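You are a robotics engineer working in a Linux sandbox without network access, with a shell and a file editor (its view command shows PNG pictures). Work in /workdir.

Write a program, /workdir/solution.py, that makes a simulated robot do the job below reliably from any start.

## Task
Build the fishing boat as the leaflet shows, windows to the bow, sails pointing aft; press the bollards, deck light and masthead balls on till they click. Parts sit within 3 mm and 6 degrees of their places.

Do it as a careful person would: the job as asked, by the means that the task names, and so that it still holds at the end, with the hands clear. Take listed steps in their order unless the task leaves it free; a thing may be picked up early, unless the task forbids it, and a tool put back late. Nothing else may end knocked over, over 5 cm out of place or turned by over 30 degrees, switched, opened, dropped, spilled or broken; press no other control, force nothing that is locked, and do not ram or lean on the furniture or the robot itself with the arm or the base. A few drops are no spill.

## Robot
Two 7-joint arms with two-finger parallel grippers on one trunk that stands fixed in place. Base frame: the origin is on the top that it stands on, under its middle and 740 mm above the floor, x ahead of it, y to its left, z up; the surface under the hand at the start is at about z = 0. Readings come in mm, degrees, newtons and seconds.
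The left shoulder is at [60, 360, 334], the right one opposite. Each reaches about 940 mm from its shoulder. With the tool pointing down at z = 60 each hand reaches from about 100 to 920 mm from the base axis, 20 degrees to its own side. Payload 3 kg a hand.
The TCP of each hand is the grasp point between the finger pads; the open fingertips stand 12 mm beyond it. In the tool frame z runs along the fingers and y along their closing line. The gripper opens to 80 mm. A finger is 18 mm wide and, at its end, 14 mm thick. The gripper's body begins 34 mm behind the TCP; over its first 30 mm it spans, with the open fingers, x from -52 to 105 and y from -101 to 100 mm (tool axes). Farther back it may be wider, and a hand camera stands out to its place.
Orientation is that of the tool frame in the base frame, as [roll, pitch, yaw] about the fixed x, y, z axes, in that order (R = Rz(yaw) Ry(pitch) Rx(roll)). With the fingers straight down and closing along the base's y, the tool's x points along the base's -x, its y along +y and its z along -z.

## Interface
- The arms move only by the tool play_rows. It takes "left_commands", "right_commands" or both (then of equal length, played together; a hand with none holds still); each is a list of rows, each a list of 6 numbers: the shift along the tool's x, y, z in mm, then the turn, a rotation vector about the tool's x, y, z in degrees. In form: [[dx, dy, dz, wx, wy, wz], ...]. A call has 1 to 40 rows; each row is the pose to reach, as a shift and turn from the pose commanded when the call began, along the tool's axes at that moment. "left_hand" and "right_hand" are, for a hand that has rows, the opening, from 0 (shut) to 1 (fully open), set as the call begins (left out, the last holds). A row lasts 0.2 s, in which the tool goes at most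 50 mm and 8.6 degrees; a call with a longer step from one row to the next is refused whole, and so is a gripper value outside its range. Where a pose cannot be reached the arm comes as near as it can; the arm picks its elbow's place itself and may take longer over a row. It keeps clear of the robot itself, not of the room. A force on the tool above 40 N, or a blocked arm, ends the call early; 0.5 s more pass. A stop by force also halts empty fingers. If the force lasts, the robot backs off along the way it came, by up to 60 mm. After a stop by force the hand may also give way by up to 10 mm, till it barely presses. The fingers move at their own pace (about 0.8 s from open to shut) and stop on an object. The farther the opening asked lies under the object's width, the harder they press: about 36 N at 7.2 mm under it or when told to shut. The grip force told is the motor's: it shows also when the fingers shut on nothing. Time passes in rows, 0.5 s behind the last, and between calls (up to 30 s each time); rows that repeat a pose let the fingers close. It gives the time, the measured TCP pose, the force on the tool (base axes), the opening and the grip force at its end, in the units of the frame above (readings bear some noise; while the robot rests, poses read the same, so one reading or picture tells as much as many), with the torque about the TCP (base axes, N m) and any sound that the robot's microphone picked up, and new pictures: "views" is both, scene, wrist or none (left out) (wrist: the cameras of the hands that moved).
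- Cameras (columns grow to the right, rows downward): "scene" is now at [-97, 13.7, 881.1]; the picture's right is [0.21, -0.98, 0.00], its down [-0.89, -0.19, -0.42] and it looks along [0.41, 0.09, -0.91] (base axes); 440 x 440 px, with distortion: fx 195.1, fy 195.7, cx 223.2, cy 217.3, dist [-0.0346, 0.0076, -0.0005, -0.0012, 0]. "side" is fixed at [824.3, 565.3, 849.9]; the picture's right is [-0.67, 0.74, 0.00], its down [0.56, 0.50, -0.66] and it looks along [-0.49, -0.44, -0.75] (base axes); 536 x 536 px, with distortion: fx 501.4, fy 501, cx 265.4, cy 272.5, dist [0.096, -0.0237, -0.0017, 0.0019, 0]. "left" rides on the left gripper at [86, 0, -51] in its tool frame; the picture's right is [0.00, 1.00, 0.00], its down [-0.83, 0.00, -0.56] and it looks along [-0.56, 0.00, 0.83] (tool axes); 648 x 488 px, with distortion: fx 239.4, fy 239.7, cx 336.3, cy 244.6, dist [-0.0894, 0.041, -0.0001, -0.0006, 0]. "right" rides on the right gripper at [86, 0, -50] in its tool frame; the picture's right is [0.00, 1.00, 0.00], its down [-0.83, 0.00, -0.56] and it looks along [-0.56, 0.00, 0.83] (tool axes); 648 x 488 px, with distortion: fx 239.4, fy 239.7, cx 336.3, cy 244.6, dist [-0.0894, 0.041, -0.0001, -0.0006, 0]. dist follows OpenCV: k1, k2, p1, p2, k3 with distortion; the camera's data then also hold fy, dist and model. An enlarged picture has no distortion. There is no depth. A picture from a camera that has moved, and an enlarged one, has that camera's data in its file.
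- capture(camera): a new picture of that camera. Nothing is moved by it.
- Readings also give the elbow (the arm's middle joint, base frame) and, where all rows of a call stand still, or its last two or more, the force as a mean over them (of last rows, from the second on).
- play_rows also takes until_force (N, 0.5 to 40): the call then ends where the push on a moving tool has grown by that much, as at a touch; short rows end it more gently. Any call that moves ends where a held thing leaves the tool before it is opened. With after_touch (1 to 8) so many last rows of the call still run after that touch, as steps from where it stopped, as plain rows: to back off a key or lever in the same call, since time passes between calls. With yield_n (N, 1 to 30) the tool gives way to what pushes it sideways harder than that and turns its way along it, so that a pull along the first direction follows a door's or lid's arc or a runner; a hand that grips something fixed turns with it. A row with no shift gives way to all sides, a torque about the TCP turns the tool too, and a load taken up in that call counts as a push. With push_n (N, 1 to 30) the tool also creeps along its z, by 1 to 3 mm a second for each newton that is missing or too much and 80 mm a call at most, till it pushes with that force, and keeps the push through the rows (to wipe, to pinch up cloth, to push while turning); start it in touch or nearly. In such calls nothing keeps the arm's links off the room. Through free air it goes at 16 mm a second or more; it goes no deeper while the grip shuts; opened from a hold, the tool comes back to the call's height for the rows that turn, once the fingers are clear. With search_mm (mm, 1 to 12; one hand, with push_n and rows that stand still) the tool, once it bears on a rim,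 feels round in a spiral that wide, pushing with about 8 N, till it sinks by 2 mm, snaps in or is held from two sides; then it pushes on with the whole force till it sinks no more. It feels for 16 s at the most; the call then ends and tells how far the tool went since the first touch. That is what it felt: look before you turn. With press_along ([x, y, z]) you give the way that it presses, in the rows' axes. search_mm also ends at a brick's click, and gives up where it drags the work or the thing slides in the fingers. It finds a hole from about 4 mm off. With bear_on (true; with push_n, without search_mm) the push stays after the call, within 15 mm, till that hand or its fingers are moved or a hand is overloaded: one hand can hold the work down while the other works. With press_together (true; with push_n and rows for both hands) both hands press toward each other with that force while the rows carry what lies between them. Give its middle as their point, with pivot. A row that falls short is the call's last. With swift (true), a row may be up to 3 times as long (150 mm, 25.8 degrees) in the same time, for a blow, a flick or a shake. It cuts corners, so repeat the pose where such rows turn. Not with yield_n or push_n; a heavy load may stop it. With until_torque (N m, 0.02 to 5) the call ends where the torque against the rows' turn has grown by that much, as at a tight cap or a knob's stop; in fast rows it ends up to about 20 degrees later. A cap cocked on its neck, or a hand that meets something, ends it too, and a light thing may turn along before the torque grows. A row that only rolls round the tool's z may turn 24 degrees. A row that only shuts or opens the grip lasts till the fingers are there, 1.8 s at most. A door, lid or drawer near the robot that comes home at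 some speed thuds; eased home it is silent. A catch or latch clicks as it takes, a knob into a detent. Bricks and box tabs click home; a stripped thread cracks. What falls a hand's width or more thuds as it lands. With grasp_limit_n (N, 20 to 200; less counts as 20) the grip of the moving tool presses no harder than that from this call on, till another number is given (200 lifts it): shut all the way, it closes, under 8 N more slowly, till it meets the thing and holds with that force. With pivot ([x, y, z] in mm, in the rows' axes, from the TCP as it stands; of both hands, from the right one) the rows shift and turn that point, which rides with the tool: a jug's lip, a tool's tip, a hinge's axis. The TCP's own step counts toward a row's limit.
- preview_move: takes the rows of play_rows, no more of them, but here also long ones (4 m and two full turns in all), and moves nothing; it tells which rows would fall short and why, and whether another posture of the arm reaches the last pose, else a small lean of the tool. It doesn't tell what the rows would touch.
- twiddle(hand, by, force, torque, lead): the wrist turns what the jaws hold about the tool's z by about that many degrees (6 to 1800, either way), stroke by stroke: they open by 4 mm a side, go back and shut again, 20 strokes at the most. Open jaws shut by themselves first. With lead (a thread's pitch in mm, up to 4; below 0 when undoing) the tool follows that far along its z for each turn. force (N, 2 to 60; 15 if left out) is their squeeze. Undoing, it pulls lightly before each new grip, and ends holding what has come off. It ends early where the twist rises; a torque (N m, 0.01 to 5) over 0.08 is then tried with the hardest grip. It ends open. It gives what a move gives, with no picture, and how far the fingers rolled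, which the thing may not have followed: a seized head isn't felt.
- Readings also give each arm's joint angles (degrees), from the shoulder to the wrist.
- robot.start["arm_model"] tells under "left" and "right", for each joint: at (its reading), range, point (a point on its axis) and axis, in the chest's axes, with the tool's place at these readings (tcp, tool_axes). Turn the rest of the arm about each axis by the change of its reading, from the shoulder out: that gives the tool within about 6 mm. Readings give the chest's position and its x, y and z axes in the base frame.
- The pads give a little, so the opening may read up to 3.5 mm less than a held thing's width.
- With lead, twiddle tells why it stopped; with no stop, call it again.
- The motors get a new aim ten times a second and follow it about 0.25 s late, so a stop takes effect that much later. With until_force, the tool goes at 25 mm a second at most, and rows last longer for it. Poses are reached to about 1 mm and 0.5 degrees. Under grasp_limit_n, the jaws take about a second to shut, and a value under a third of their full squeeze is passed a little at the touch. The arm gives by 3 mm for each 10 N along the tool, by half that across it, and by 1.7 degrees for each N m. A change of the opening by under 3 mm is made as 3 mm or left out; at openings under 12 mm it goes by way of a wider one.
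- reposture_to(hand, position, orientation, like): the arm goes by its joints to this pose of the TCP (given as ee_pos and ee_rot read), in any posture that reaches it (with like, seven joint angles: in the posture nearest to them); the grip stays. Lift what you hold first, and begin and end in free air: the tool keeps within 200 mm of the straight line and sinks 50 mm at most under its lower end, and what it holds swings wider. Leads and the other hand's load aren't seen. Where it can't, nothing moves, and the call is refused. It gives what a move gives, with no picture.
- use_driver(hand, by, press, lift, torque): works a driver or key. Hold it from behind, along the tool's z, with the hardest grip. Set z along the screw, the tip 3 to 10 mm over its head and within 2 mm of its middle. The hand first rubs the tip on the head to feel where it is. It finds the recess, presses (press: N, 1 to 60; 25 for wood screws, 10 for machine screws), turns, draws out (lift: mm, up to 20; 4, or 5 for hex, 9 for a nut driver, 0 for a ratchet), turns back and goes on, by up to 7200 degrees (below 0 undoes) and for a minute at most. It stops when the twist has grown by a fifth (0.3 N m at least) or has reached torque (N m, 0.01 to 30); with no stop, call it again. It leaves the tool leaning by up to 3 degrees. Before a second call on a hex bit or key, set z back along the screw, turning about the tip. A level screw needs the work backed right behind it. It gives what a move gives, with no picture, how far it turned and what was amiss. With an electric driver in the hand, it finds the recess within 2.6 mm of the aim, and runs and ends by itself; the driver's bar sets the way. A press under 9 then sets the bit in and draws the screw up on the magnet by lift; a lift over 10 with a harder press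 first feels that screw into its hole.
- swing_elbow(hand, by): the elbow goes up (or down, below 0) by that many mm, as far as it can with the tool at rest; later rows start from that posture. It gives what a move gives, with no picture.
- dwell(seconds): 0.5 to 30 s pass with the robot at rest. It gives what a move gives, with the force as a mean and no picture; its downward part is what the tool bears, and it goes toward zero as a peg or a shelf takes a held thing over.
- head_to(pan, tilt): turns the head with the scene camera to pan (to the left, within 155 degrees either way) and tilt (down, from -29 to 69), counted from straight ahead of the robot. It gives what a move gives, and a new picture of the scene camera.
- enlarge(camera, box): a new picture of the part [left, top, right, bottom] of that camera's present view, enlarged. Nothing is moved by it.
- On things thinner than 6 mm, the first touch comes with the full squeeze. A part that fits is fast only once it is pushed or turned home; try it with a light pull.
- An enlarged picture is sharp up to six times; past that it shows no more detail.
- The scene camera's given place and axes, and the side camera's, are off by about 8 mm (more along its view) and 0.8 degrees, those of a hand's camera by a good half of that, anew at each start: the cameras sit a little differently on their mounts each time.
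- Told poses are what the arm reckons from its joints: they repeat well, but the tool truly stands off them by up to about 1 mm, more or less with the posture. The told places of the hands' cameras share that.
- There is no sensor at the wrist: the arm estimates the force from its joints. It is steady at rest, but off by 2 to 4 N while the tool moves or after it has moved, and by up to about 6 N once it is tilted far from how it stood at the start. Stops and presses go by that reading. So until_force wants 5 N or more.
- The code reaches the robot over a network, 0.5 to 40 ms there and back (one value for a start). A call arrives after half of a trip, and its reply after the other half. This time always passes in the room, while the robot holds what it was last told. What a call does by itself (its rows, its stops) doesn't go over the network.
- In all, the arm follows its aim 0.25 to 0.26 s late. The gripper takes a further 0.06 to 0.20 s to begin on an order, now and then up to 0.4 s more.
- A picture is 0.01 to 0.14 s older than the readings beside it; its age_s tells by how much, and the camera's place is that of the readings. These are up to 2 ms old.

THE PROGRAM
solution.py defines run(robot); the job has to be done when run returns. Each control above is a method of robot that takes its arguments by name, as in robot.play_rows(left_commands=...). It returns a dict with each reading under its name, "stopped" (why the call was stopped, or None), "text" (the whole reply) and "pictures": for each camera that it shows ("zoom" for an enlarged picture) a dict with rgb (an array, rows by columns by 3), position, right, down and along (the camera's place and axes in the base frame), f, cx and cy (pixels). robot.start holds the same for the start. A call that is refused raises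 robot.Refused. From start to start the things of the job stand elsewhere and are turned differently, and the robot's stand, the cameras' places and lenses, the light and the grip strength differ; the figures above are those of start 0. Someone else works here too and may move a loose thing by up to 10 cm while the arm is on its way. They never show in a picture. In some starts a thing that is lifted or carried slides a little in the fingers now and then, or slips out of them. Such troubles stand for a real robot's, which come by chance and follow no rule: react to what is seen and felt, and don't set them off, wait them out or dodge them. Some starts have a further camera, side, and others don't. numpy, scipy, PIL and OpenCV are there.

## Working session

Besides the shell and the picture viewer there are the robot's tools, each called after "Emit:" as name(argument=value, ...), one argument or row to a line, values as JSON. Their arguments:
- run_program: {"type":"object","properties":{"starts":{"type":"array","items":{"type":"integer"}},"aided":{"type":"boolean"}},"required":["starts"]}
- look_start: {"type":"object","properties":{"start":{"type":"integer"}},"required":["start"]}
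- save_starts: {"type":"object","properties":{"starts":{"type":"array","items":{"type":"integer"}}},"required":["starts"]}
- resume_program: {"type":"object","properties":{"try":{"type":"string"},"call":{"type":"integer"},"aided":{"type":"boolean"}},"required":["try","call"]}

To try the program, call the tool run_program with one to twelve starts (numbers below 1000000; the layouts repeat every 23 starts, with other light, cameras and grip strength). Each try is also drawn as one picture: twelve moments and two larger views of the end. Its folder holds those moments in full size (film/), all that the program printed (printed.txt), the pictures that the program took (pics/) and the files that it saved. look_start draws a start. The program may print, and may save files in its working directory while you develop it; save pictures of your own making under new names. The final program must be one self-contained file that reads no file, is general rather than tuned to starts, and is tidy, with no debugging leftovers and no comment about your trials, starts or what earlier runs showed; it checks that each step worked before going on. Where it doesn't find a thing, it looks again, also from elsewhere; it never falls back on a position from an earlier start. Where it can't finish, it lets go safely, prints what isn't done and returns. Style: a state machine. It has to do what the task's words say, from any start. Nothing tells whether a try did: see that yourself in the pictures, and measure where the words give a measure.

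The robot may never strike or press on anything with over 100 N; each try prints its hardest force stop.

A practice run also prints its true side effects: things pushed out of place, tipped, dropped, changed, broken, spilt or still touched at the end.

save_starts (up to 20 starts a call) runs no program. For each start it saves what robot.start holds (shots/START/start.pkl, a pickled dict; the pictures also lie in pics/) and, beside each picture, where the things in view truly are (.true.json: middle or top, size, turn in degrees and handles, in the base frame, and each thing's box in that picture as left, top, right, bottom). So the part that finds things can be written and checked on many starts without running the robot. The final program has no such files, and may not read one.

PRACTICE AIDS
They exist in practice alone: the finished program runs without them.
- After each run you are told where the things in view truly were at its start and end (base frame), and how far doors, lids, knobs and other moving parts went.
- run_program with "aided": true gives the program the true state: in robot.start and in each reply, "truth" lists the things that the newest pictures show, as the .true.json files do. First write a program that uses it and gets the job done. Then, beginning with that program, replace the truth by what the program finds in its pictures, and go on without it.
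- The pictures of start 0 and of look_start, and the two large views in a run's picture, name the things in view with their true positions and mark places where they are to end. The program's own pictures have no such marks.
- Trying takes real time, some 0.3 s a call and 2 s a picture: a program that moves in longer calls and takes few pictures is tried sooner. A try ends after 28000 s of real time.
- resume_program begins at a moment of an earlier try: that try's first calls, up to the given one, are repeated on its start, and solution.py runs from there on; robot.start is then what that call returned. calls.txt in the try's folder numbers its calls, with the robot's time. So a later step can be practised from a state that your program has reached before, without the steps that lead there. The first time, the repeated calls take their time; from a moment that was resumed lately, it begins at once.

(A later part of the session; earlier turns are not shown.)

View /workdir/v/a.png

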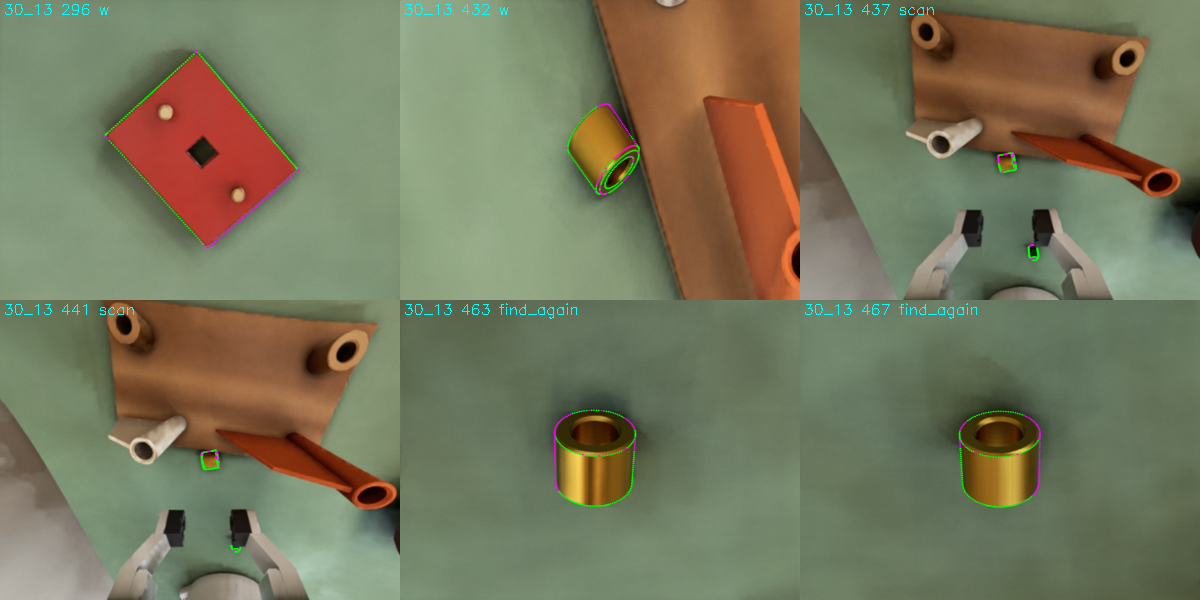

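```bash
cd /workdir && bash dev/seg.sh 30_12 338 372 "transfer|find_again|triang|BLOCKED|hand=0 " | cut -c1-165; python3 dev/tt.py 30_12 330 372 "deck light"; bash dev/seg.sh 30_15 212 226 "transfer|find_again|triang|BLOCKED|hand=0 " | cut -c1-165;  python3 dev/tt.py 30_15 205 240 deckhouse "teal fish load"
```

```text
[341] find_again: (217.55 -387.07 8.00 | yaw -92.7 lean 90)
[343] triangulate: 2 (217.61 -387.12 8.21 | yaw -98.6 lean 90) [-23.61, 6.24, 35.68]
[345] triangulate: 3 (217.66 -387.28 8.15 | yaw -105.1 lean 90) [-9.74, 6.59, 2.53]
[347] BLOCKED the grip missed the part
[348] transfer: NONE
[348] transfer: ASIDE deck light left cost 26.5 (pick 14.4 place 12.1) w16/41 grip [-8.5 0 7.2][1, -3, 1, -26, -1, 33] tilt 125 slant 35/35 q [50. 59. 30. 77. 14. 43
[348] transfer: left cost 3.3 (pick 0.6 place 2.6) w16/28 grip [-5.6 0 13. ] tilt 90 slant 0/90 q [68. 52. -3. 75. 3. 53. 95.] -> [ 27. 34. 5. 114. 38. 116. 22.] z 1
[352] find_again: (222.90 -389.51 8.00 | yaw -107.0 lean 90)
[354] triangulate: 2 (222.91 -389.56 8.39 | yaw -103.3 lean 90) [-23.27, 6.56, 37.0]
[356] triangulate: 3 (222.77 -389.66 8.60 | yaw -105.9 lean 90) [-8.85, 7.71, 4.62]
[358] BLOCKED the grip missed the part
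[359] transfer: NONE
[359] transfer: ASIDE deck light left cost 25.7 (pick 13.5 place 12.2) w16/36 grip [-7.4 0 2.2][0, -1, 0, -21, 0, 28] tilt 127 slant 37/37 q [43. 61. 39. 82. 5. 37. 
[359] transfer: left cost 3.3 (pick 0.7 place 2.6) w16/28 grip [-5.6 0 13. ] tilt 90 slant 0/90 q [68. 52. -3. 75. 3. 53. 95.] -> [ 27. 34. 5. 114. 38. 116. 22.] z 1
[363] find_again: (222.52 -387.82 8.00 | yaw -127.2 lean 90)
[363] transfer: NONE
[363] transfer: ASIDE deck light left cost 24.2 (pick 12.0 place 12.1) w16/34 grip [-8.7 0 9.2][0, -1, 0, -16, -1, 18] tilt 125 slant 35/35 q [48. 60. 33. 77. 9. 43.
[363] transfer: left cost 3.3 (pick 0.7 place 2.6) w16/28 grip [-5.6 0 13. ] tilt 90 slant 0/90 q [68. 52. -3. 75. 3. 53. 95.] -> [ 27. 34. 5. 114. 38. 116. 22.] z 1
[367] find_again: (222.12 -387.66 8.00 | yaw -113.5 lean 90)
[369] triangulate: 2 (222.42 -387.82 8.20 | yaw -124.7 lean 90) [-26.63, 2.73, 35.55]
[371] triangulate: 3 (222.45 -387.89 8.41 | yaw -123.6 lean 90) [-12.07, 4.23, 2.52]
30_12 330 deck lig [216, -397, 8] y-89 t90 | 347 deck lig [221, -399, 8] y-16 t90 | 357 deck lig [224, -400, 8] y-30 t92 | 372 deck lig [219, -396, 8] y159 t91
[218] find_again: (209.44 -266.32 -0.00 | yaw 115.5 lean 0)
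[220] triangulate: 2 (209.37 -266.39 -0.02 | yaw 115.5 lean 0) [-41.14, 14.72, 61.91]
[222] triangulate: 3 (209.41 -266.45 -0.11 | yaw 115.6 lean 0) [-42.87, 12.85, 26.71]
[224] BLOCKED the grip missed the part
[225] transfer: NONE
[225] transfer: NONE
[225] transfer: ASIDE deckhouse left cost 9.0 (pick 8.9 place 0.1) w54/74 grip [44.1 0 21.4][0, 1, 0, 7, 1, 15] tilt 11 slant 11/11 q [ 69. 27. 8. 125. 4. 19. -9.] -
[225] transfer: right cost 8.6 (pick 4.8 place 2.8) w54/66 grip [ 8. 0 29.] tilt 0 slant 0/0 q [ 22. -5. 1. 168. 0 16. -98.] -> [ 70. 15. -3. 122. 1. 43. -16.] z 91 
30_15 205 deckhous [209, -266, 13] y116 t0 | 205 teal fis [267, 82, 85] y-97 t2 | 206 teal fis [267, 82, 77] y-97 t2 | 208 teal fis [267, 82, 74] y-97 t0 | 223 deckhous [204, -285, 13] y133 t0
```

```bash
cd /workdir && python3 dev/tt.py 30_15 615 1300 "orange sail"; python3 dev/tt.py 30_16 615 1300 "white sail"; python3 dev/tt.py 30_19 570 940 "white sail" "orange sail"; python3 dev/tt.py 30_22 540 800 "orange sail"; grep -E "measure_fitted|examine: .*sail" runs/030_start22/log.txt | awk -F'[][]' '$2>545 && $2<797' | cut -c1-110 | sed -n '1,5p;$p'; grep -E "measure_fitted|examine: .*sail" runs/030_start19/log.txt | awk -F'[][]' '$2>578 && $2<830' | cut -c1-110 | sed -n '1,5p;$p'
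```

```text
30_15 615 orange s [423, 417, 54] y-106 t1 | 620 orange s [423, 417, 130] y-105 t1 | 621 orange s [375, 134, 219] y-100 t1 | 622 orange s [382, 190, 21] y85 t119 | 623 orange s [381, 182, 21] y85 t119
30_16 615 white sa [337, 442, 48] y-113 t1 | 619 white sa [337, 442, 90] y-113 t1 | 620 white sa [342, 440, 48] y-124 t1 | 641 white sa [342, 440, 123] y-124 t1 | 642 white sa [466, 402, 222] y-138 t19 | 643 white sa [452, 541, 7] y47 t91 | 662 white sa [444, 564, 5] y17 t90 | 705 white sa [420, 594, 4] y-11 t90
30_19 570 orange s [285, -74, 143] y-90 t2 | 570 white sa [394, 397, 48] y-81 t1 | 577 white sa [394, 397, 103] y-81 t1 | 605 white sa [393, 397, 121] y-80 t2 | 606 white sa [332, 260, 245] y-87 t2 | 607 white sa [294, 158, 263] y-91 t1 | 609 white sa [295, 184, 264] y-91 t1 | 610 orange s [285, -74, 143] y-90 t2 | 612 white sa [286, 150, 242] y-92 t1 | 616 white sa [286, 151, 234] y-92 t1 | 617 white sa [287, 150, 144] y-92 t1 | 618 white sa [286, 152, 134] y-92 t2
30_22 540 orange s [389, 214, 54] y-94 t1 | 545 orange s [388, 215, 97] y-94 t2 | 546 orange s [384, 215, 54] y-90 t2
[551]   measure_fitted: 1 cover 0.82 share 0.11 off [-27.61, -35.02, -89.0] [0.0, -0.0, -0.1] 0.5s
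[555]   measure_fitted: 1 cover 0.82 share 0.19 off [-27.59, -34.96, -89.0] [0.0, -0.0, -0.2] 0.5s
[560]   measure_fitted: 1 cover 0.91 share 0.29 off [-27.48, -34.98, -89.0] [0.1, 0.0, 1.3] 0.5s
[566]   measure_fitted: 1 cover 0.89 share 0.20 off [-27.53, -35.19, -89.03] [0.2, 0.0, 0.9] 0.5s
[570]   measure_fitted: 1 cover 0.10 share 0.08 off [-0.0, -0.03, -0.01] [-0.0, -0.0, -0.0] 0.6s
[796]   measure_fitted: 1 cover 0.94 share 0.45 off [-27.47, -35.25, -89.01] [0.1, 0.0, 2.3] 0.5s
[583]   measure_fitted: 1 cover 0.24 share 0.49 off [95.56, -35.18, -84.91] [0.2, -0.1, 1.4] 0.5s
[588]   measure_fitted: 1 cover 0.32 share 0.50 off [95.43, -35.2, -84.86] [0.2, -0.2, 1.6] 0.5s
[593]   measure_fitted: 1 cover 0.89 share 0.50 off [95.59, -35.04, -85.0] [-0.0, -0.0, 0.6] 0.5s
[620]   measure_fitted: 1 cover 0.90 share 0.63 off [-0.12, 0.15, -0.0] [-0.1, -0.1, -0.1] 0.5s
[623]   measure_fitted: 2 cover 0.77 share 0.20 off [-0.27, 0.13, -0.03] [-0.0, -0.3, 0.3] 0.7s
[829]   measure_fitted: 1 cover 0.00 share 0.08 off [95.62, -35.09, -84.99] [0.1, 0.0, 0.5] 0.5s
```

```bash
cd /workdir && bash dev/seg.sh 30_19 618 830 "==|BLOCKED" | grep -v "== search" | head; cat > dev/c5.py <<'E'
# c5.py RUN "name" call... : crops with that part drawn as believed after the look
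exec(open('/workdir/dev/ev.py').read())
ims=[]
for k in A:
    if '_' in k: run=k; continue
    if not k.isdigit(): name=k; continue
    L=looks(run); i=next(i for i,e in enumerate(L) if e['call']>=int(k)); e=L[i]; b,h,v=stage(e); P=b.by[name].pose; restore(b.world,L[min(i+1,len(L)-1)]); p=b.by[name]
    P=p.pose if p.pose is not None and 'old' not in G else P; v.screens=b.world.screens([p])
    im=draw(v,[(p.shape,P)] if P is not None else [],1); im=cv2.resize(im,(400,300)); cv2.putText(im,f"{run} {e['call']} {e['caller'][-3]}",(3,14),0,.5,(255,255,0),1); ims.append(im)
sheet(ims,3 if len(ims)>4 else 2)
E
python3 dev/c5.py 30_19 "white sail" 620 623 30_22 "orange sail" 551 560 30_15 627 30_16 "white sail" 661 704 712 30_12 "deck light" 345
```

```text
[619] == check white sail t=758
[762] BLOCKED a part is nowhere to be seen
[762] == recover white sail t=910
```

View /workdir/v/a.png

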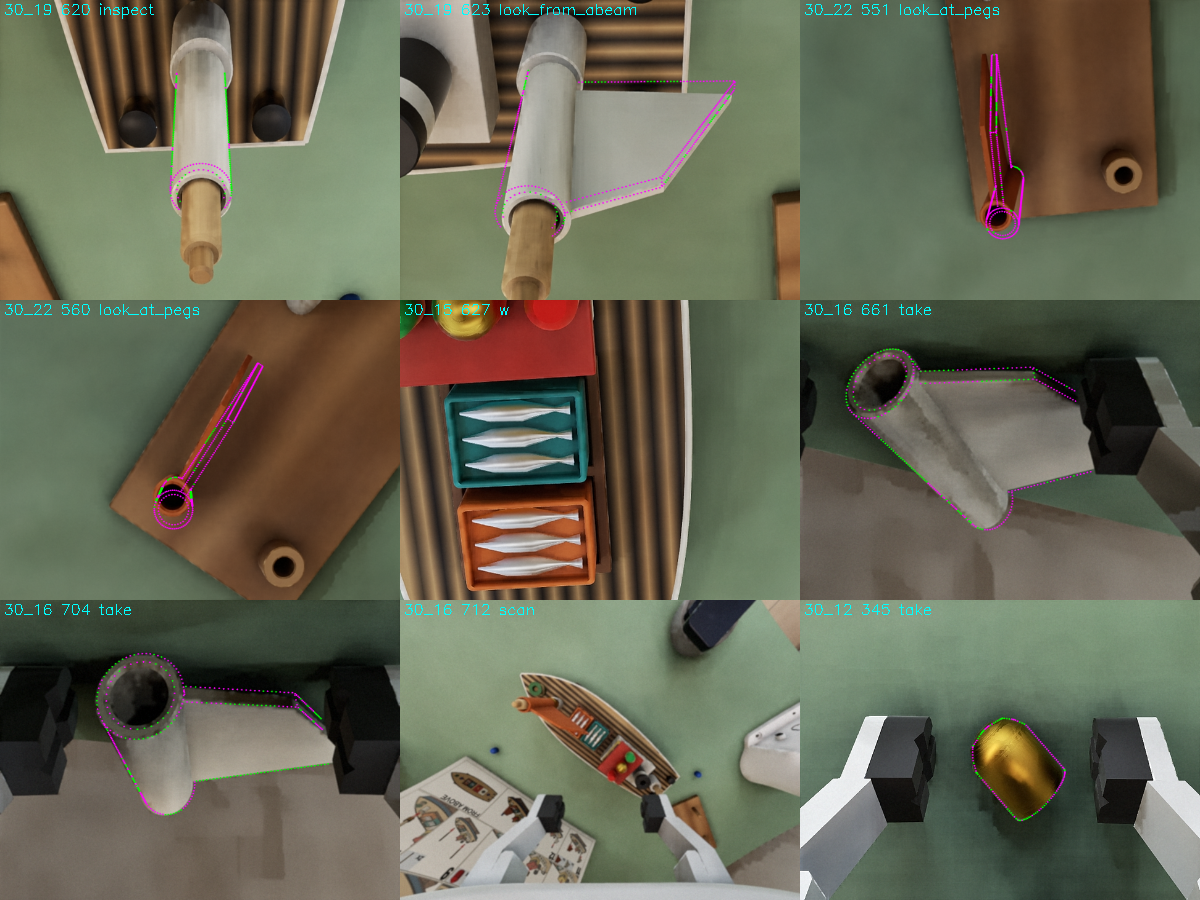

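```bash
cd /workdir && grep -E "examine: .*sail|identify" runs/030_start15/log.txt | awk -F'[][]' '$2>622 && $2<700' | cut -c1-110 | head -12; python3 dev/c4.py 30_15 625 626 628 629
```

```text
[626]   examine: orange sail (391.36 242.86 7.98 | yaw 2.4 lean 90.0) cover 0.28 share 0.42 0.4s
[626]   identify: [387.9 189.3  12. ] r58 STRANGER 0.4s
[627]   identify: [292.8  68.6  74. ] r23 STRANGER 0.2s
[628]   identify: [288.3  29.   74. ] r6 STRANGER 0.2s
[634]   identify: [ 292.7 -280.8   12. ] r17 STRANGER 0.0s
[661]   examine: orange sail (468.86 322.27 19.98 | yaw -21.1 lean 90.0) cover 0.49 share 0.29 0.4s
[661]   identify: [451.1 420.2  24. ] r86 STRANGER 0.6s
[667]   examine: orange sail (374.29 134.25 7.98 | yaw -6.1 lean 90.0) cover 0.25 share 0.37 0.3s
[667]   identify: [376.1 165.1  12. ] r63 STRANGER 0.4s
[668]   examine: orange sail (510.18 419.32 19.98 | yaw -15.7 lean 90.0) cover 0.51 share 0.24 0.3s
[668]   identify: [477.8 476.5  24. ] r84 STRANGER 0.5s
[669]   identify: [485.3 381.9  24. ] r31 STRANGER 0.2s
```

View /workdir/v/a.png

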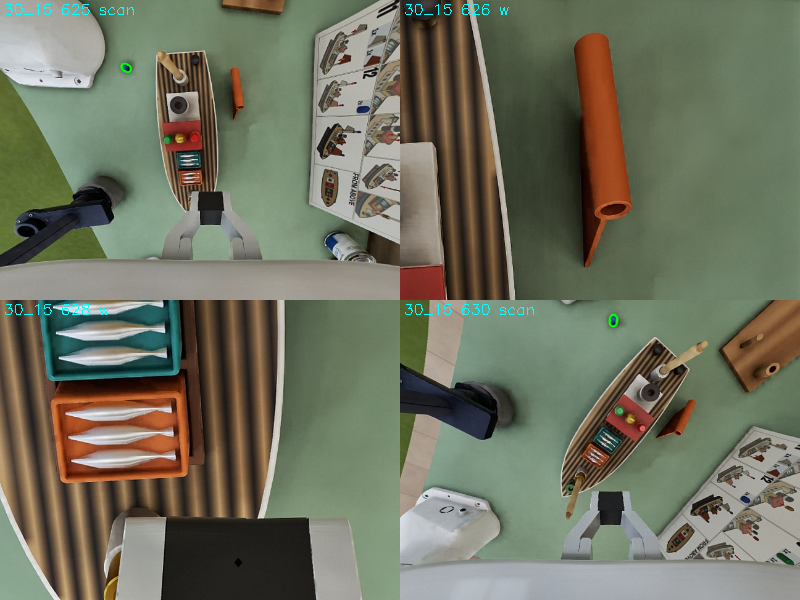

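```bash
cd /workdir && wc -l src/*.py && cat dev/opt.py && ls runs | tail -3
```

```text
    98 src/a_geometry.py
   151 src/b_shapes.py
   245 src/c_vision.py
   188 src/d_kit.py
   172 src/e_arm.py
   244 src/f_world.py
   359 src/g_plan.py
   215 src/h_hand.py
    21 src/head.py
   541 src/i_scout.py
   526 src/j_builder.py
  2760 total
OPT['stop']=None
OPT['drops']=[['fore mast','aft mast'],['orange sail','white sail']]
ATTEMPTS=24
030_start20
030_start22
030_start3
```

```bash
cd /workdir && cat src/j_builder.py
```

```text
# ---------------------------------------------------------------- the job

MID_LOOK = 35.0         # an empty hand takes a second look this high over its grip
LAST_LOOK = 3.0         # a held part gets a last look this high over its peg
TRIAL_PRESS, GENTLE_PRESS, FIRM_PRESS = 9.0, 15.0, 29.0     # N: on a rim, against rubbing, and to make a part click
# Where to feel for a peg, from its measured place: along the camera's view, where that is least sure, and across.
FEELERS = ((0, 0), (1.7, 0), (-1.7, 0), (0, 1.7), (0, -1.7), (3.4, 0), (-3.4, 0), (0, 0))
TOLERANCES = (2.5, 3.5, 5.0)    # how proud (mm), how turned and how tipped (degrees) a fitted part may look
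ATTEMPTS = 40           # how often one step may look round, plan or recover


class State(enum.Enum):
    LOOK_ROUND = enum.auto()
    CALIBRATE = enum.auto()
    SEARCH = enum.auto()
    PLAN = enum.auto()
    APPROACH = enum.auto()
    TAKE = enum.auto()
    CARRY = enum.auto()
    SET_ASIDE = enum.auto()
    SIGHT = enum.auto()
    AIM = enum.auto()
    SET_ON = enum.auto()
    PRESS = enum.auto()
    LIFT_OFF = enum.auto()
    LET_GO = enum.auto()
    PUSH_HOME = enum.auto()
    CHECK = enum.auto()
    RECOVER = enum.auto()
    GIVE_UP = enum.auto()
    FINISH = enum.auto()
    DONE = enum.auto()


class Builder:
    """The state machine. Each state is a method that returns the next state."""

    def __init__(self, robot):
        self.world = World(robot.start)
        self.hands = {arm: Hand(robot, self.world, arm) for arm in self.world.arms}
        self.planner = Planner(self.world)
        self.scout = Scout(robot, self.world)
        self.scout.measure_table(self.scout.head_view(robot.start["pictures"]["scene"]), 250)
        self.uncalibrated = list(self.hands.values())
        self.todo = list(STEPS)
        self.put_off = set()        # the steps that there is no way to do till something else has been cleared away
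        self.cramped = None         # the parts to be set aside ahead of their turn, with the tries left for each
        self.attempts = 0           # at the present step
        self.feelers = []           # the offsets that are left to try for its peg
        self.setbacks = 0           # how often the held part's way had to be planned anew
        self.rejected = False       # the step's part is on the boat, but has to be taken and set on again
        self.pushes = 0             # how often the fingertips have pressed on it
        self.felt = False           # they have felt how high it stands
        self.trouble = None         # the latest thing that went wrong
        self.hints = []             # where lost parts may well be: (point, how far round it)
        self.overview = None        # the head's picture of the table
        self.transfer = None        # the plan for the part in work
        self.hand = None            # the hand that carries it out
        self.views = []             # close views of the part before it is gripped
        self.seat = None            # where the part is to end, as last measured

    def run(self, state=State.LOOK_ROUND):
        while state is not State.DONE:
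            if state in (State.LOOK_ROUND, State.PLAN, State.RECOVER):
                self.attempts += 1
                state = state if self.attempts <= ATTEMPTS else State.GIVE_UP
            try:
                state = getattr(self, state.name.lower())()
            except Trouble as trouble:
                self.trouble, state = trouble, State.RECOVER

    @property
    def step(self):
        """The leaflet's next step, passing over those that are put off and those that build on them."""
        free = (step for k, step in enumerate(self.todo) if step not in self.put_off
                and all(math.dist(step.seat[:2], under.seat[:2]) > 25 for under in self.todo[:k]))
        return next(free, self.todo[0])

    @property
    def part(self):
        return self.transfer.part

    @property
    def target(self):
        return self.transfer.targets.poses[self.transfer.place.index]

    def can_rest(self, hand, rest):
        return hand.stands_at(rest) or self.world.arm_room(hand.arm, rest, hand.arm.spheres, [hand.load])[0] > -LEEWAY

    def park(self, hand, posture=None):
        for rest in self.planner.rests(hand.arm) if posture is None else [posture]:
            if self.can_rest(hand, rest):
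                return hand.travel(rest)
        raise Blocked(f"no place to park the {hand.name} arm")

    def go(self, reach, idle):
        """Parks the other arm and travels to the reach, which is not tried again if that fails."""
        hand, other = self.hands[reach.arm], self.hands[self.world.other(reach.arm)]
        try:
            if not self.can_rest(other, idle):
                self.park(hand)
            self.park(other, idle)
            hand.travel(reach.posture)
        except Blocked:
            self.world.refused[reach.arm].append(reach.posture)
            raise
        return hand

    def go_best(self, find_reach, hands=None):
        """Sends the hand with the cheapest reach there; returns that hand, or None if neither has a reach."""
        options = []
        for hand in hands or [hand for hand in self.hands.values() if not hand.load]:
            for idle in self.planner.idles(hand.arm):
                reach = find_reach(hand.arm, idle)
                if reach:
                    options.append((reach.cost + self.planner.parking(hand.arm, idle), reach, idle))
                    break
        return self.go(*min(options, key=lambda option: option[0])[1:]) if options else None

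    def go_and_look(self, point, distance, hands=None, **how):
        return self.go_best(lambda arm, idle: self.planner.viewpoint(arm, point, distance, idle=idle, **how), hands)

    def look_round(self):
        """With the arms out of the way, the head finds the hull, the rack and the leaflet."""
        for hand in self.hands.values():
            self.park(hand)
        self.overview = self.scout.head_zoom()
        if not self.scout.find_furniture(self.overview):
            raise Trouble("the hull, the rack or the leaflet is not to be seen")
        self.scout.measure_table(self.overview, 250)
        self.world.unknown = min(self.world.unknown, 110.0)
        return State.CALIBRATE if self.uncalibrated else State.SEARCH

    def calibrate(self):
        """One hand learns how its camera sits, from three views of the hull."""
        hand, hull = self.uncalibrated[0], self.world.hull.pose
        middle = carry(hull, DECK * UP)
        hull_views, finger_views = [], []
        for side in ((-1, 0), (0.4, -hand.arm.side), (0.4, hand.arm.side)):
            if self.go_and_look(middle, 240, [hand], slants=(20, 10), side=side, skip=[self.world.hull]):
                hull_views.append(self.scout.wide(hand))
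                finger_views.append(hand.look(hand.pose[:3, 3], 62))
        hull = calibrate(hand, hull, hull_views, finger_views) if len(hull_views) > 1 else None
        if hull is None:
            raise Trouble(f"the {hand.name} camera's pictures of the hull don't agree")
        if len(self.uncalibrated) == len(self.hands):
            self.scout.realign(self.overview, hull)
        self.uncalibrated.remove(hand)
        self.scout.scan(hand)
        if self.uncalibrated:
            return State.CALIBRATE
        self.scout.note_bare(self.overview)
        return State.SEARCH

    def search(self):
        """Looks at one more piece of the table, till every part has been found."""
        if all(part.pose is not None for part in self.world.parts.values()):
            if self.world.unknown:
                self.scout.map_clutter()
            self.hints = []
            return State.PLAN
        spots = [(point, 25.0) for point, radius in self.scout.spots(self.overview) if radius < 65 and not self.hints]
        target = self.scout.next_target([*self.hints, *spots, (self.world.hull.pose[:3, 3], 300.0)])
        if target is None:
            self.scout.start_over()
            self.scout.tumbled |= {part.kind for part in self.world.parts.values() if part.pose is None}
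            self.attempts += ATTEMPTS // 4
            raise Trouble("a part is nowhere to be seen")
        hand = self.go_and_look(target, 350)
        if hand and not self.scout.scan(hand):
            return State.LOOK_ROUND
        return State.SEARCH

    def miss(self, part, point, reach):
        """Notes that a part has to be looked for round a point."""
        part.local = part.parent = None
        self.rejected, self.pushes, self.felt = False, 0, False
        self.scout.lost |= {step for step in self.todo if self.world.parts[step] is part}
        self.hints.append((point, reach))
        self.scout.start_over()
        return State.SEARCH

    def next_transfer(self):
        """What brings the job on: saving a part from being boxed in, the step itself, or making the step possible."""
        planner, parts, bare = self.planner, self.world.parts, self.scout.cells[self.scout.bare]
        if self.cramped is None:
            self.cramped = {parts[step]: 4 for step in self.todo[1:] if planner.boxed_in(self.todo, step, bare)}
        for step in self.todo[1:]:
            transfer = self.cramped.get(parts[step]) and planner.staging(self.todo, step, bare)
            if transfer:
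                self.cramped[parts[step]] -= 1
                return transfer
        part = parts[self.step]
        transfer = planner.transfer(part, planner.seats(self.step))
        for step in sorted(self.todo, key=lambda step: gap(parts[step].pose, part.pose)):
            if not transfer and parts[step].parent is None and gap(parts[step].pose, part.pose) < 150:
                transfer = planner.staging(self.todo, step, bare)
        return transfer

    def plan(self):
        if not self.todo:
            return State.FINISH
        if self.hand and self.hand.load:
            self.transfer.place = None
            self.setbacks += 1
            return State.CARRY
        if self.world.parts[self.step].parent is self.world.hull and not self.rejected:
            return State.CHECK
        self.transfer = self.next_transfer()
        if not self.transfer:
            step = self.step
            if not any(self.world.refused.values()):
                self.put_off.add(step)
            self.world.forget_refusals()
            self.attempts += ATTEMPTS // 5
            raise Trouble(f"no way to bring the {step.name} to its place")
        self.hand = self.hands[self.transfer.pick.arm]
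        return State.APPROACH

    def approach(self):
        """Goes to where the part is expected, and makes sure that it still lies there."""
        hand, part, transfer, hold = self.hand, self.part, self.transfer, self.transfer.hold
        planned = transfer.pick.pose @ inverse(hold["stance"])
        self.go(transfer.pick, transfer.idle)
        hand.release(hold["opening"])
        if not self.scout.scan(hand):
            return State.LOOK_ROUND
        if part.pose is not None and gap(part.pose, planned) > 15:
            return State.SEARCH
        view = part.pose is not None and self.scout.find_again(hand, part)
        if not view:
            return self.miss(part, planned[:3, 3], 100.0)
        found = aligned(part.kind, part.pose, planned)
        room = self.planner.hand_room((found @ hold["stance"])[None], APPROACH, hold["opening"], [part],
                                      lean=hold["lean"])[0]
        if gap(found, planned) > 6 or angle(found, planned) > 8 or room <= -LEEWAY:
            return State.SEARCH
        part.put(found, part.parent)
        self.views = [view]
        return State.TAKE

    def take(self):
        """Comes down round the part in two stages, measuring it at each, then grips and lifts it."""
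        hand, part, hold = self.hand, self.part, self.transfer.hold
        pose, parent, top = part.pose, part.parent, hand.pose[2, 3]
        hand.dive(hold["lean"])
        for height, pace in ((MID_LOOK, 12), (0.0, 5)):
            if not hand.glide(raised(pose @ hold["stance"], height, hold["lean"]), pace, until_force=10):
                self.world.refused[hand.arm].append(self.transfer.pick.posture)
                raise Blocked("the fingers didn't get round the part")
            self.views.append(self.scout.close_view(hand, part))
            pose = self.scout.triangulate(self.views, part, pose)
            if pose is None:
                raise Trouble("the part is not where it was")
        if not hand.grasp(part, pose, hold):
            hand.release(hold["opening"])
            raise Trouble("the grip missed the part")
        if not hand.withdraw(**({"until_force": 14} if parent else {})):
            hand.way_out = top
            hand.glide(pose @ hand.grip, 5, until_force=10)
            hand.let_go(hold["opening"], pose, parent)
            raise Blocked("the part didn't come free")
        self.setbacks = 0
        return State.CARRY

    def replan_place(self, choices):
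        """Finds a new way to put the part down, as it now sits in the fingers."""
        transfer = self.transfer
        transfer.hold["grip"] = self.hand.grip
        idles = [transfer.idle, *self.planner.idles(self.hand.arm)]
        for targets in choices:
            for drop, idle in itertools.product((0, 2, 4, 8, 12) if targets.aside else (0, 2, 4), idles):
                place = self.planner.placing(self.hand.arm, self.part, transfer.hold, targets.raised(drop), idle)
                if place:
                    transfer.targets, transfer.place, transfer.idle = targets.raised(drop), place, idle
                    return
        self.world.forget_refusals()
        raise Trouble("no way to put the part down")

    def free_spots(self):
        return self.planner.free_spots(self.part, self.scout.cells[self.scout.bare])

    def carry(self):
        """Brings the held part over its target, and looks how it sits in the fingers.

        A part that has twice failed to go on is rather set aside, to be gripped anew.
        """
        transfer = self.transfer
        if transfer.place is None:
            seats, spots = self.planner.seats(self.step), self.free_spots()
            anew = self.setbacks > 1 and not self.step.racked
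            self.replan_place([spots] if transfer.targets.aside else [spots, seats] if anew else [seats, spots])
        self.go(transfer.place, transfer.idle)
        self.scout.measure_grip(self.hand)
        if self.has_slid():
            return State.PLAN
        self.feelers = list(FEELERS)
        return State.SET_ASIDE if transfer.targets.aside else State.SIGHT

    def has_slid(self):
        """Whether the part sits so differently in the fingers that the plan no longer holds."""
        transfer, grip, index = self.transfer, self.hand.grip, self.transfer.place.index
        room = self.planner.hand_room(transfer.targets.poses[[index]] @ grip, transfer.targets.heights[index],
                                      transfer.hold["width"] + RELEASE_PLAY, [self.part])[0]
        return room <= -LEEWAY or gap(transfer.hold["grip"], grip) > 6 or angle(transfer.hold["grip"], grip) > 7

    def set_aside(self):
        """Lowers the part on to the table, to take it anew from there."""
        hand, part, transfer, rest = self.hand, self.part, self.transfer, self.target
        hand.dive()
        hand.glide(shifted(rest, 7 * UP) @ hand.grip, 5, until_force=8)
        hand.glide(shifted(rest, -1 * UP) @ hand.grip, 1.5, until_force=6)
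        if gap(part.pose, rest) > 6:
            raise Trouble("something lies where the part was to be set down")
        hand.let_go(transfer.hold["width"] + RELEASE_PLAY, rest)
        if lean_of(rest) > 45:
            self.scout.tumbled.add(part.kind)
        self.cramped.pop(part, None)
        return State.PLAN

    def sight(self):
        """Measures the seat from above. The hand draws back from a masthead, which the held part would hide."""
        hand = self.hand
        if self.step.on in (FORE_MAST, AFT_MAST):
            hand.glide(shifted(hand.pose, 25 * np.cross(hand.pose[:3, 1], UP)), 10, until_force=10)
        wide = self.scout.wide(hand)
        if self.scout.track(wide, self.world.hull) is False:
            return State.LOOK_ROUND
        self.seat = self.scout.measure_seat(hand, self.step, wide)
        if self.step.kind.swivels:
            self.seat = self.seat @ frame(yaw=50 * round(yaw_of(inverse(self.seat) @ self.target) / 50))
        hand.dive()
        return State.AIM

    def seated_tool(self, height):
        """The tool's pose with the held part that high over its seat."""
        return aligned(self.part.kind, self.seat, self.part.pose) @ frame(height * UP) @ self.hand.grip

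    def height(self):
        """How high the held part is over its seat."""
        return (inverse(self.seat) @ self.part.pose)[2, 3]

    def last_height(self):
        """How high over its seat the held part is to be let go."""
        return max(self.target[2, 3] - self.seat[2, 3], 0) + 0.6

    def aim(self):
        """Brings the held part close over its peg, looking again at how it sits in the fingers."""
        hand, across = self.hand, self.hand.pose[:3, 1]
        feeler = np.dot(self.feelers.pop(0), [np.cross(across, UP), across])
        for _ in range(3):
            if not hand.glide(shifted(self.seated_tool(self.step.slide + LAST_LOOK), feeler), 8, until_force=14):
                self.world.refused[hand.arm].append(self.transfer.place.posture)
                raise Blocked(f"something is in the way over the {self.step.name}'s place")
            self.scout.measure_grip(hand)
            if self.has_slid():
                hand.withdraw()
                return State.PLAN
            aimed = shifted(self.seated_tool(self.height()), feeler)
            if gap(hand.pose, aimed) < 0.7 and angle(hand.pose, aimed) < 1.5:
                break
        hand.tare()
        return State.PRESS if self.step.kind.clicks else State.SET_ON

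    def sink(self, height, pace):
        """Goes down along the peg till the held part is that high over its seat, or meets something."""
        self.hand.glide(shifted(self.hand.pose, (height - self.height()) * self.seat[:3, 2]), pace, until_force=7)

    def bear_down(self, force, travel):
        """Presses on the held part, and looks whether it has given way in the fingers instead."""
        self.hand.press(force, travel)
        if not self.hand.clicked:
            self.scout.measure_grip(self.hand, pressed=True)

    def lower(self, height, pace):
        """Brings the held part down to that height, pressing gently where it rubs; tells whether it got there."""
        for _ in range(4):
            self.sink(height, pace)
            stop = self.height()
            if stop > height + 1:
                self.bear_down(GENTLE_PRESS, min(stop - height, 5))
            if self.height() < height + 1 or self.height() > stop - 3:
                break
        return self.height() < height + 2.5

    def set_on(self):
        """Slides the part down its peg, slowly at first."""
        end = self.last_height()
        if self.lower(max(self.step.slide - 4.5, end), 1.5) and (self.lower(end, 4) or self.height() < end + 10):
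            return State.LET_GO
        return State.LIFT_OFF

    def press(self):
        """Presses the held part on: lightly till it is past the rim of its peg, and only then firmly."""
        self.sink(self.last_height() + 1, 1.5)
        for force, depth in ((TRIAL_PRESS if self.feelers else FIRM_PRESS, 2.5), (FIRM_PRESS, 4)):
            self.bear_down(force, self.height() + 1.2)
            if self.hand.clicked:
                break
            if self.height() > self.step.slide - depth:
                return State.LIFT_OFF
        return State.LET_GO

    def lift_off(self):
        """The part has met the rim of its peg: lifts it, to try a little to the side."""
        self.hand.withdraw()
        if not self.feelers:
            raise Trouble(f"the {self.step.name} doesn't go on")
        return State.SIGHT

    def let_go(self):
        seat = aligned(self.part.kind, self.seat, self.world.hull.pose)
        self.rejected, self.pushes, self.felt = False, 0, False
        self.hand.let_go(self.transfer.hold["width"] + RELEASE_PLAY, seat, self.world.hull)
        return State.CHECK

    def push_home(self):
        """Presses the part on with the shut fingertips, which also feel how high it stands."""
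        part = self.part
        self.pushes += 1
        hand = self.go_best(lambda arm, idle: self.planner.prod(arm, part, idle))
        if hand:
            self.hand = hand
            hand.release(0)
            self.scout.track(self.scout.wide(hand), self.world.hull)
            hand.dive()
            hand.clicked = False
            top, tip = part.shape.high * UP, FINGERTIP * UP
            hand.glide(shifted(hand.pose, carry(part.pose, top + 5 * UP) - carry(hand.pose, tip)), 5, until_force=7)
            hand.tare()
            hand.press(FIRM_PRESS if part.kind.clicks else GENTLE_PRESS, 13)
            if part.kind.clicks:
                part.put(shifted(part.pose, (carry(hand.pose, tip) - carry(part.pose, top)) * UP), self.world.hull)
                self.felt = True
            hand.withdraw()
        return State.CHECK

    def faults(self):
        """How far the step's part stands proud of its seat, and by how much it is turned and tipped."""
        local, period = self.part.local, self.part.kind.period
        return np.array([local[2, 3] - self.step.seat[2], period and abs(wrap(yaw_of(local), period)), lean_of(local)])

    def look_from_abeam(self, part, distance):
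        """Takes a free hand to where its camera sees a part on the boat from the side; returns the view, or None."""
        hull = self.world.hull.pose
        side = hull[:2, 1] * np.sign(part.local[1, 3].round(-1) or -hull[:2, 1] @ hull[:2, 3])
        hand = self.go_and_look(carry(part.pose, part.shape.middle), distance, slants=(40, 30, 50, 20), side=side,
                                skip=[part])
        if hand:
            self.scout.track(self.scout.wide(hand), self.world.hull)
            return self.scout.close_view(hand, part, 14)
        return None

    def inspect(self):
        """Measures the part on the boat, from a second side if one picture leaves doubt; tells whether it is there."""
        step, part = self.step, self.part
        views = [self.scout.close_view(self.hand, part, 14)]
        sighting = self.scout.measure_fitted(views, step, self.world.seat(step))
        if step.kind.clicks and sighting.cover > 0.4:
            return True
        unsure = step.kind.swivels or (step.kind.tokens and facing(views, step.kind, part.pose) < 0.3)
        if unsure or not sighting.credible or (self.faults() > TOLERANCES).any():
            view = self.look_from_abeam(part, 200)
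            sighting = self.scout.measure_fitted([*views, view], step, self.world.seat(step)) if view else sighting
        return sighting.cover > 0.25 and (step.kind.clicks or sighting.share > 0.3)

    def check(self):
        """A part is in place once it has clicked, or is seen or felt there. Else it is pressed, retaken or sought."""
        step, part = self.step, self.part
        if not (step.kind.clicks and self.hand.clicked):
            if not (self.faults()[0] > -3.5 if self.felt else self.inspect()):
                return self.miss(part, part.pose[:3, 3], 150.0)
            proud, turned, tipped = self.faults() > TOLERANCES
            if self.pushes < 2 and (proud or tipped or step.kind.clicks):
                return State.PUSH_HOME
            if turned or tipped or self.faults()[0] > (2.5 if self.felt else 5):
                self.rejected = True
                return State.PLAN
        part.local = frame(step.seat, yaw_of(part.local))
        self.todo.remove(step)
        self.attempts, self.put_off = 0, set()
        self.world.forget_refusals()
        return State.PLAN

    def free_hands(self):
        """Gets the hands into free air, noting a part that has slipped out."""
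        if isinstance(self.trouble, Slipped) and self.trouble.hand.load:
            hand = self.trouble.hand
            self.scout.tumbled.add(hand.load.kind)
            self.miss(hand.load, hand.pose[:3, 3], 80.0)
            hand.load = None
        for hand in self.hands.values():
            hand.withdraw()

    def recover(self):
        """Picks the job up from what is known."""
        self.free_hands()
        return State.LOOK_ROUND if self.uncalibrated else State.SEARCH

    def give_up(self):
        """Puts down what is held: on a free spot if it can, else on what lies under the hand."""
        hand = self.hand
        with contextlib.suppress(Trouble):
            self.free_hands()
            if hand and hand.load:
                self.replan_place([self.free_spots()])
                self.go(self.transfer.place, self.transfer.idle)
                self.set_aside()
        with contextlib.suppress(Trouble):
            if hand and hand.load:
                hand.dive()
                hand.glide(shifted(hand.pose, -hand.pose[2, 3] * UP), 12, until_force=8)
                hand.let_go(hand.opening + RELEASE_PLAY, hand.load.pose)
        print(f"Not done: {', '.join(step.name for step in self.todo)} ({self.trouble}).")
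        return State.FINISH

    def finish(self):
        for hand in self.hands.values():
            with contextlib.suppress(Trouble):
                self.park(hand)
        return State.DONE


def run(robot):
    Builder(robot).run()
```

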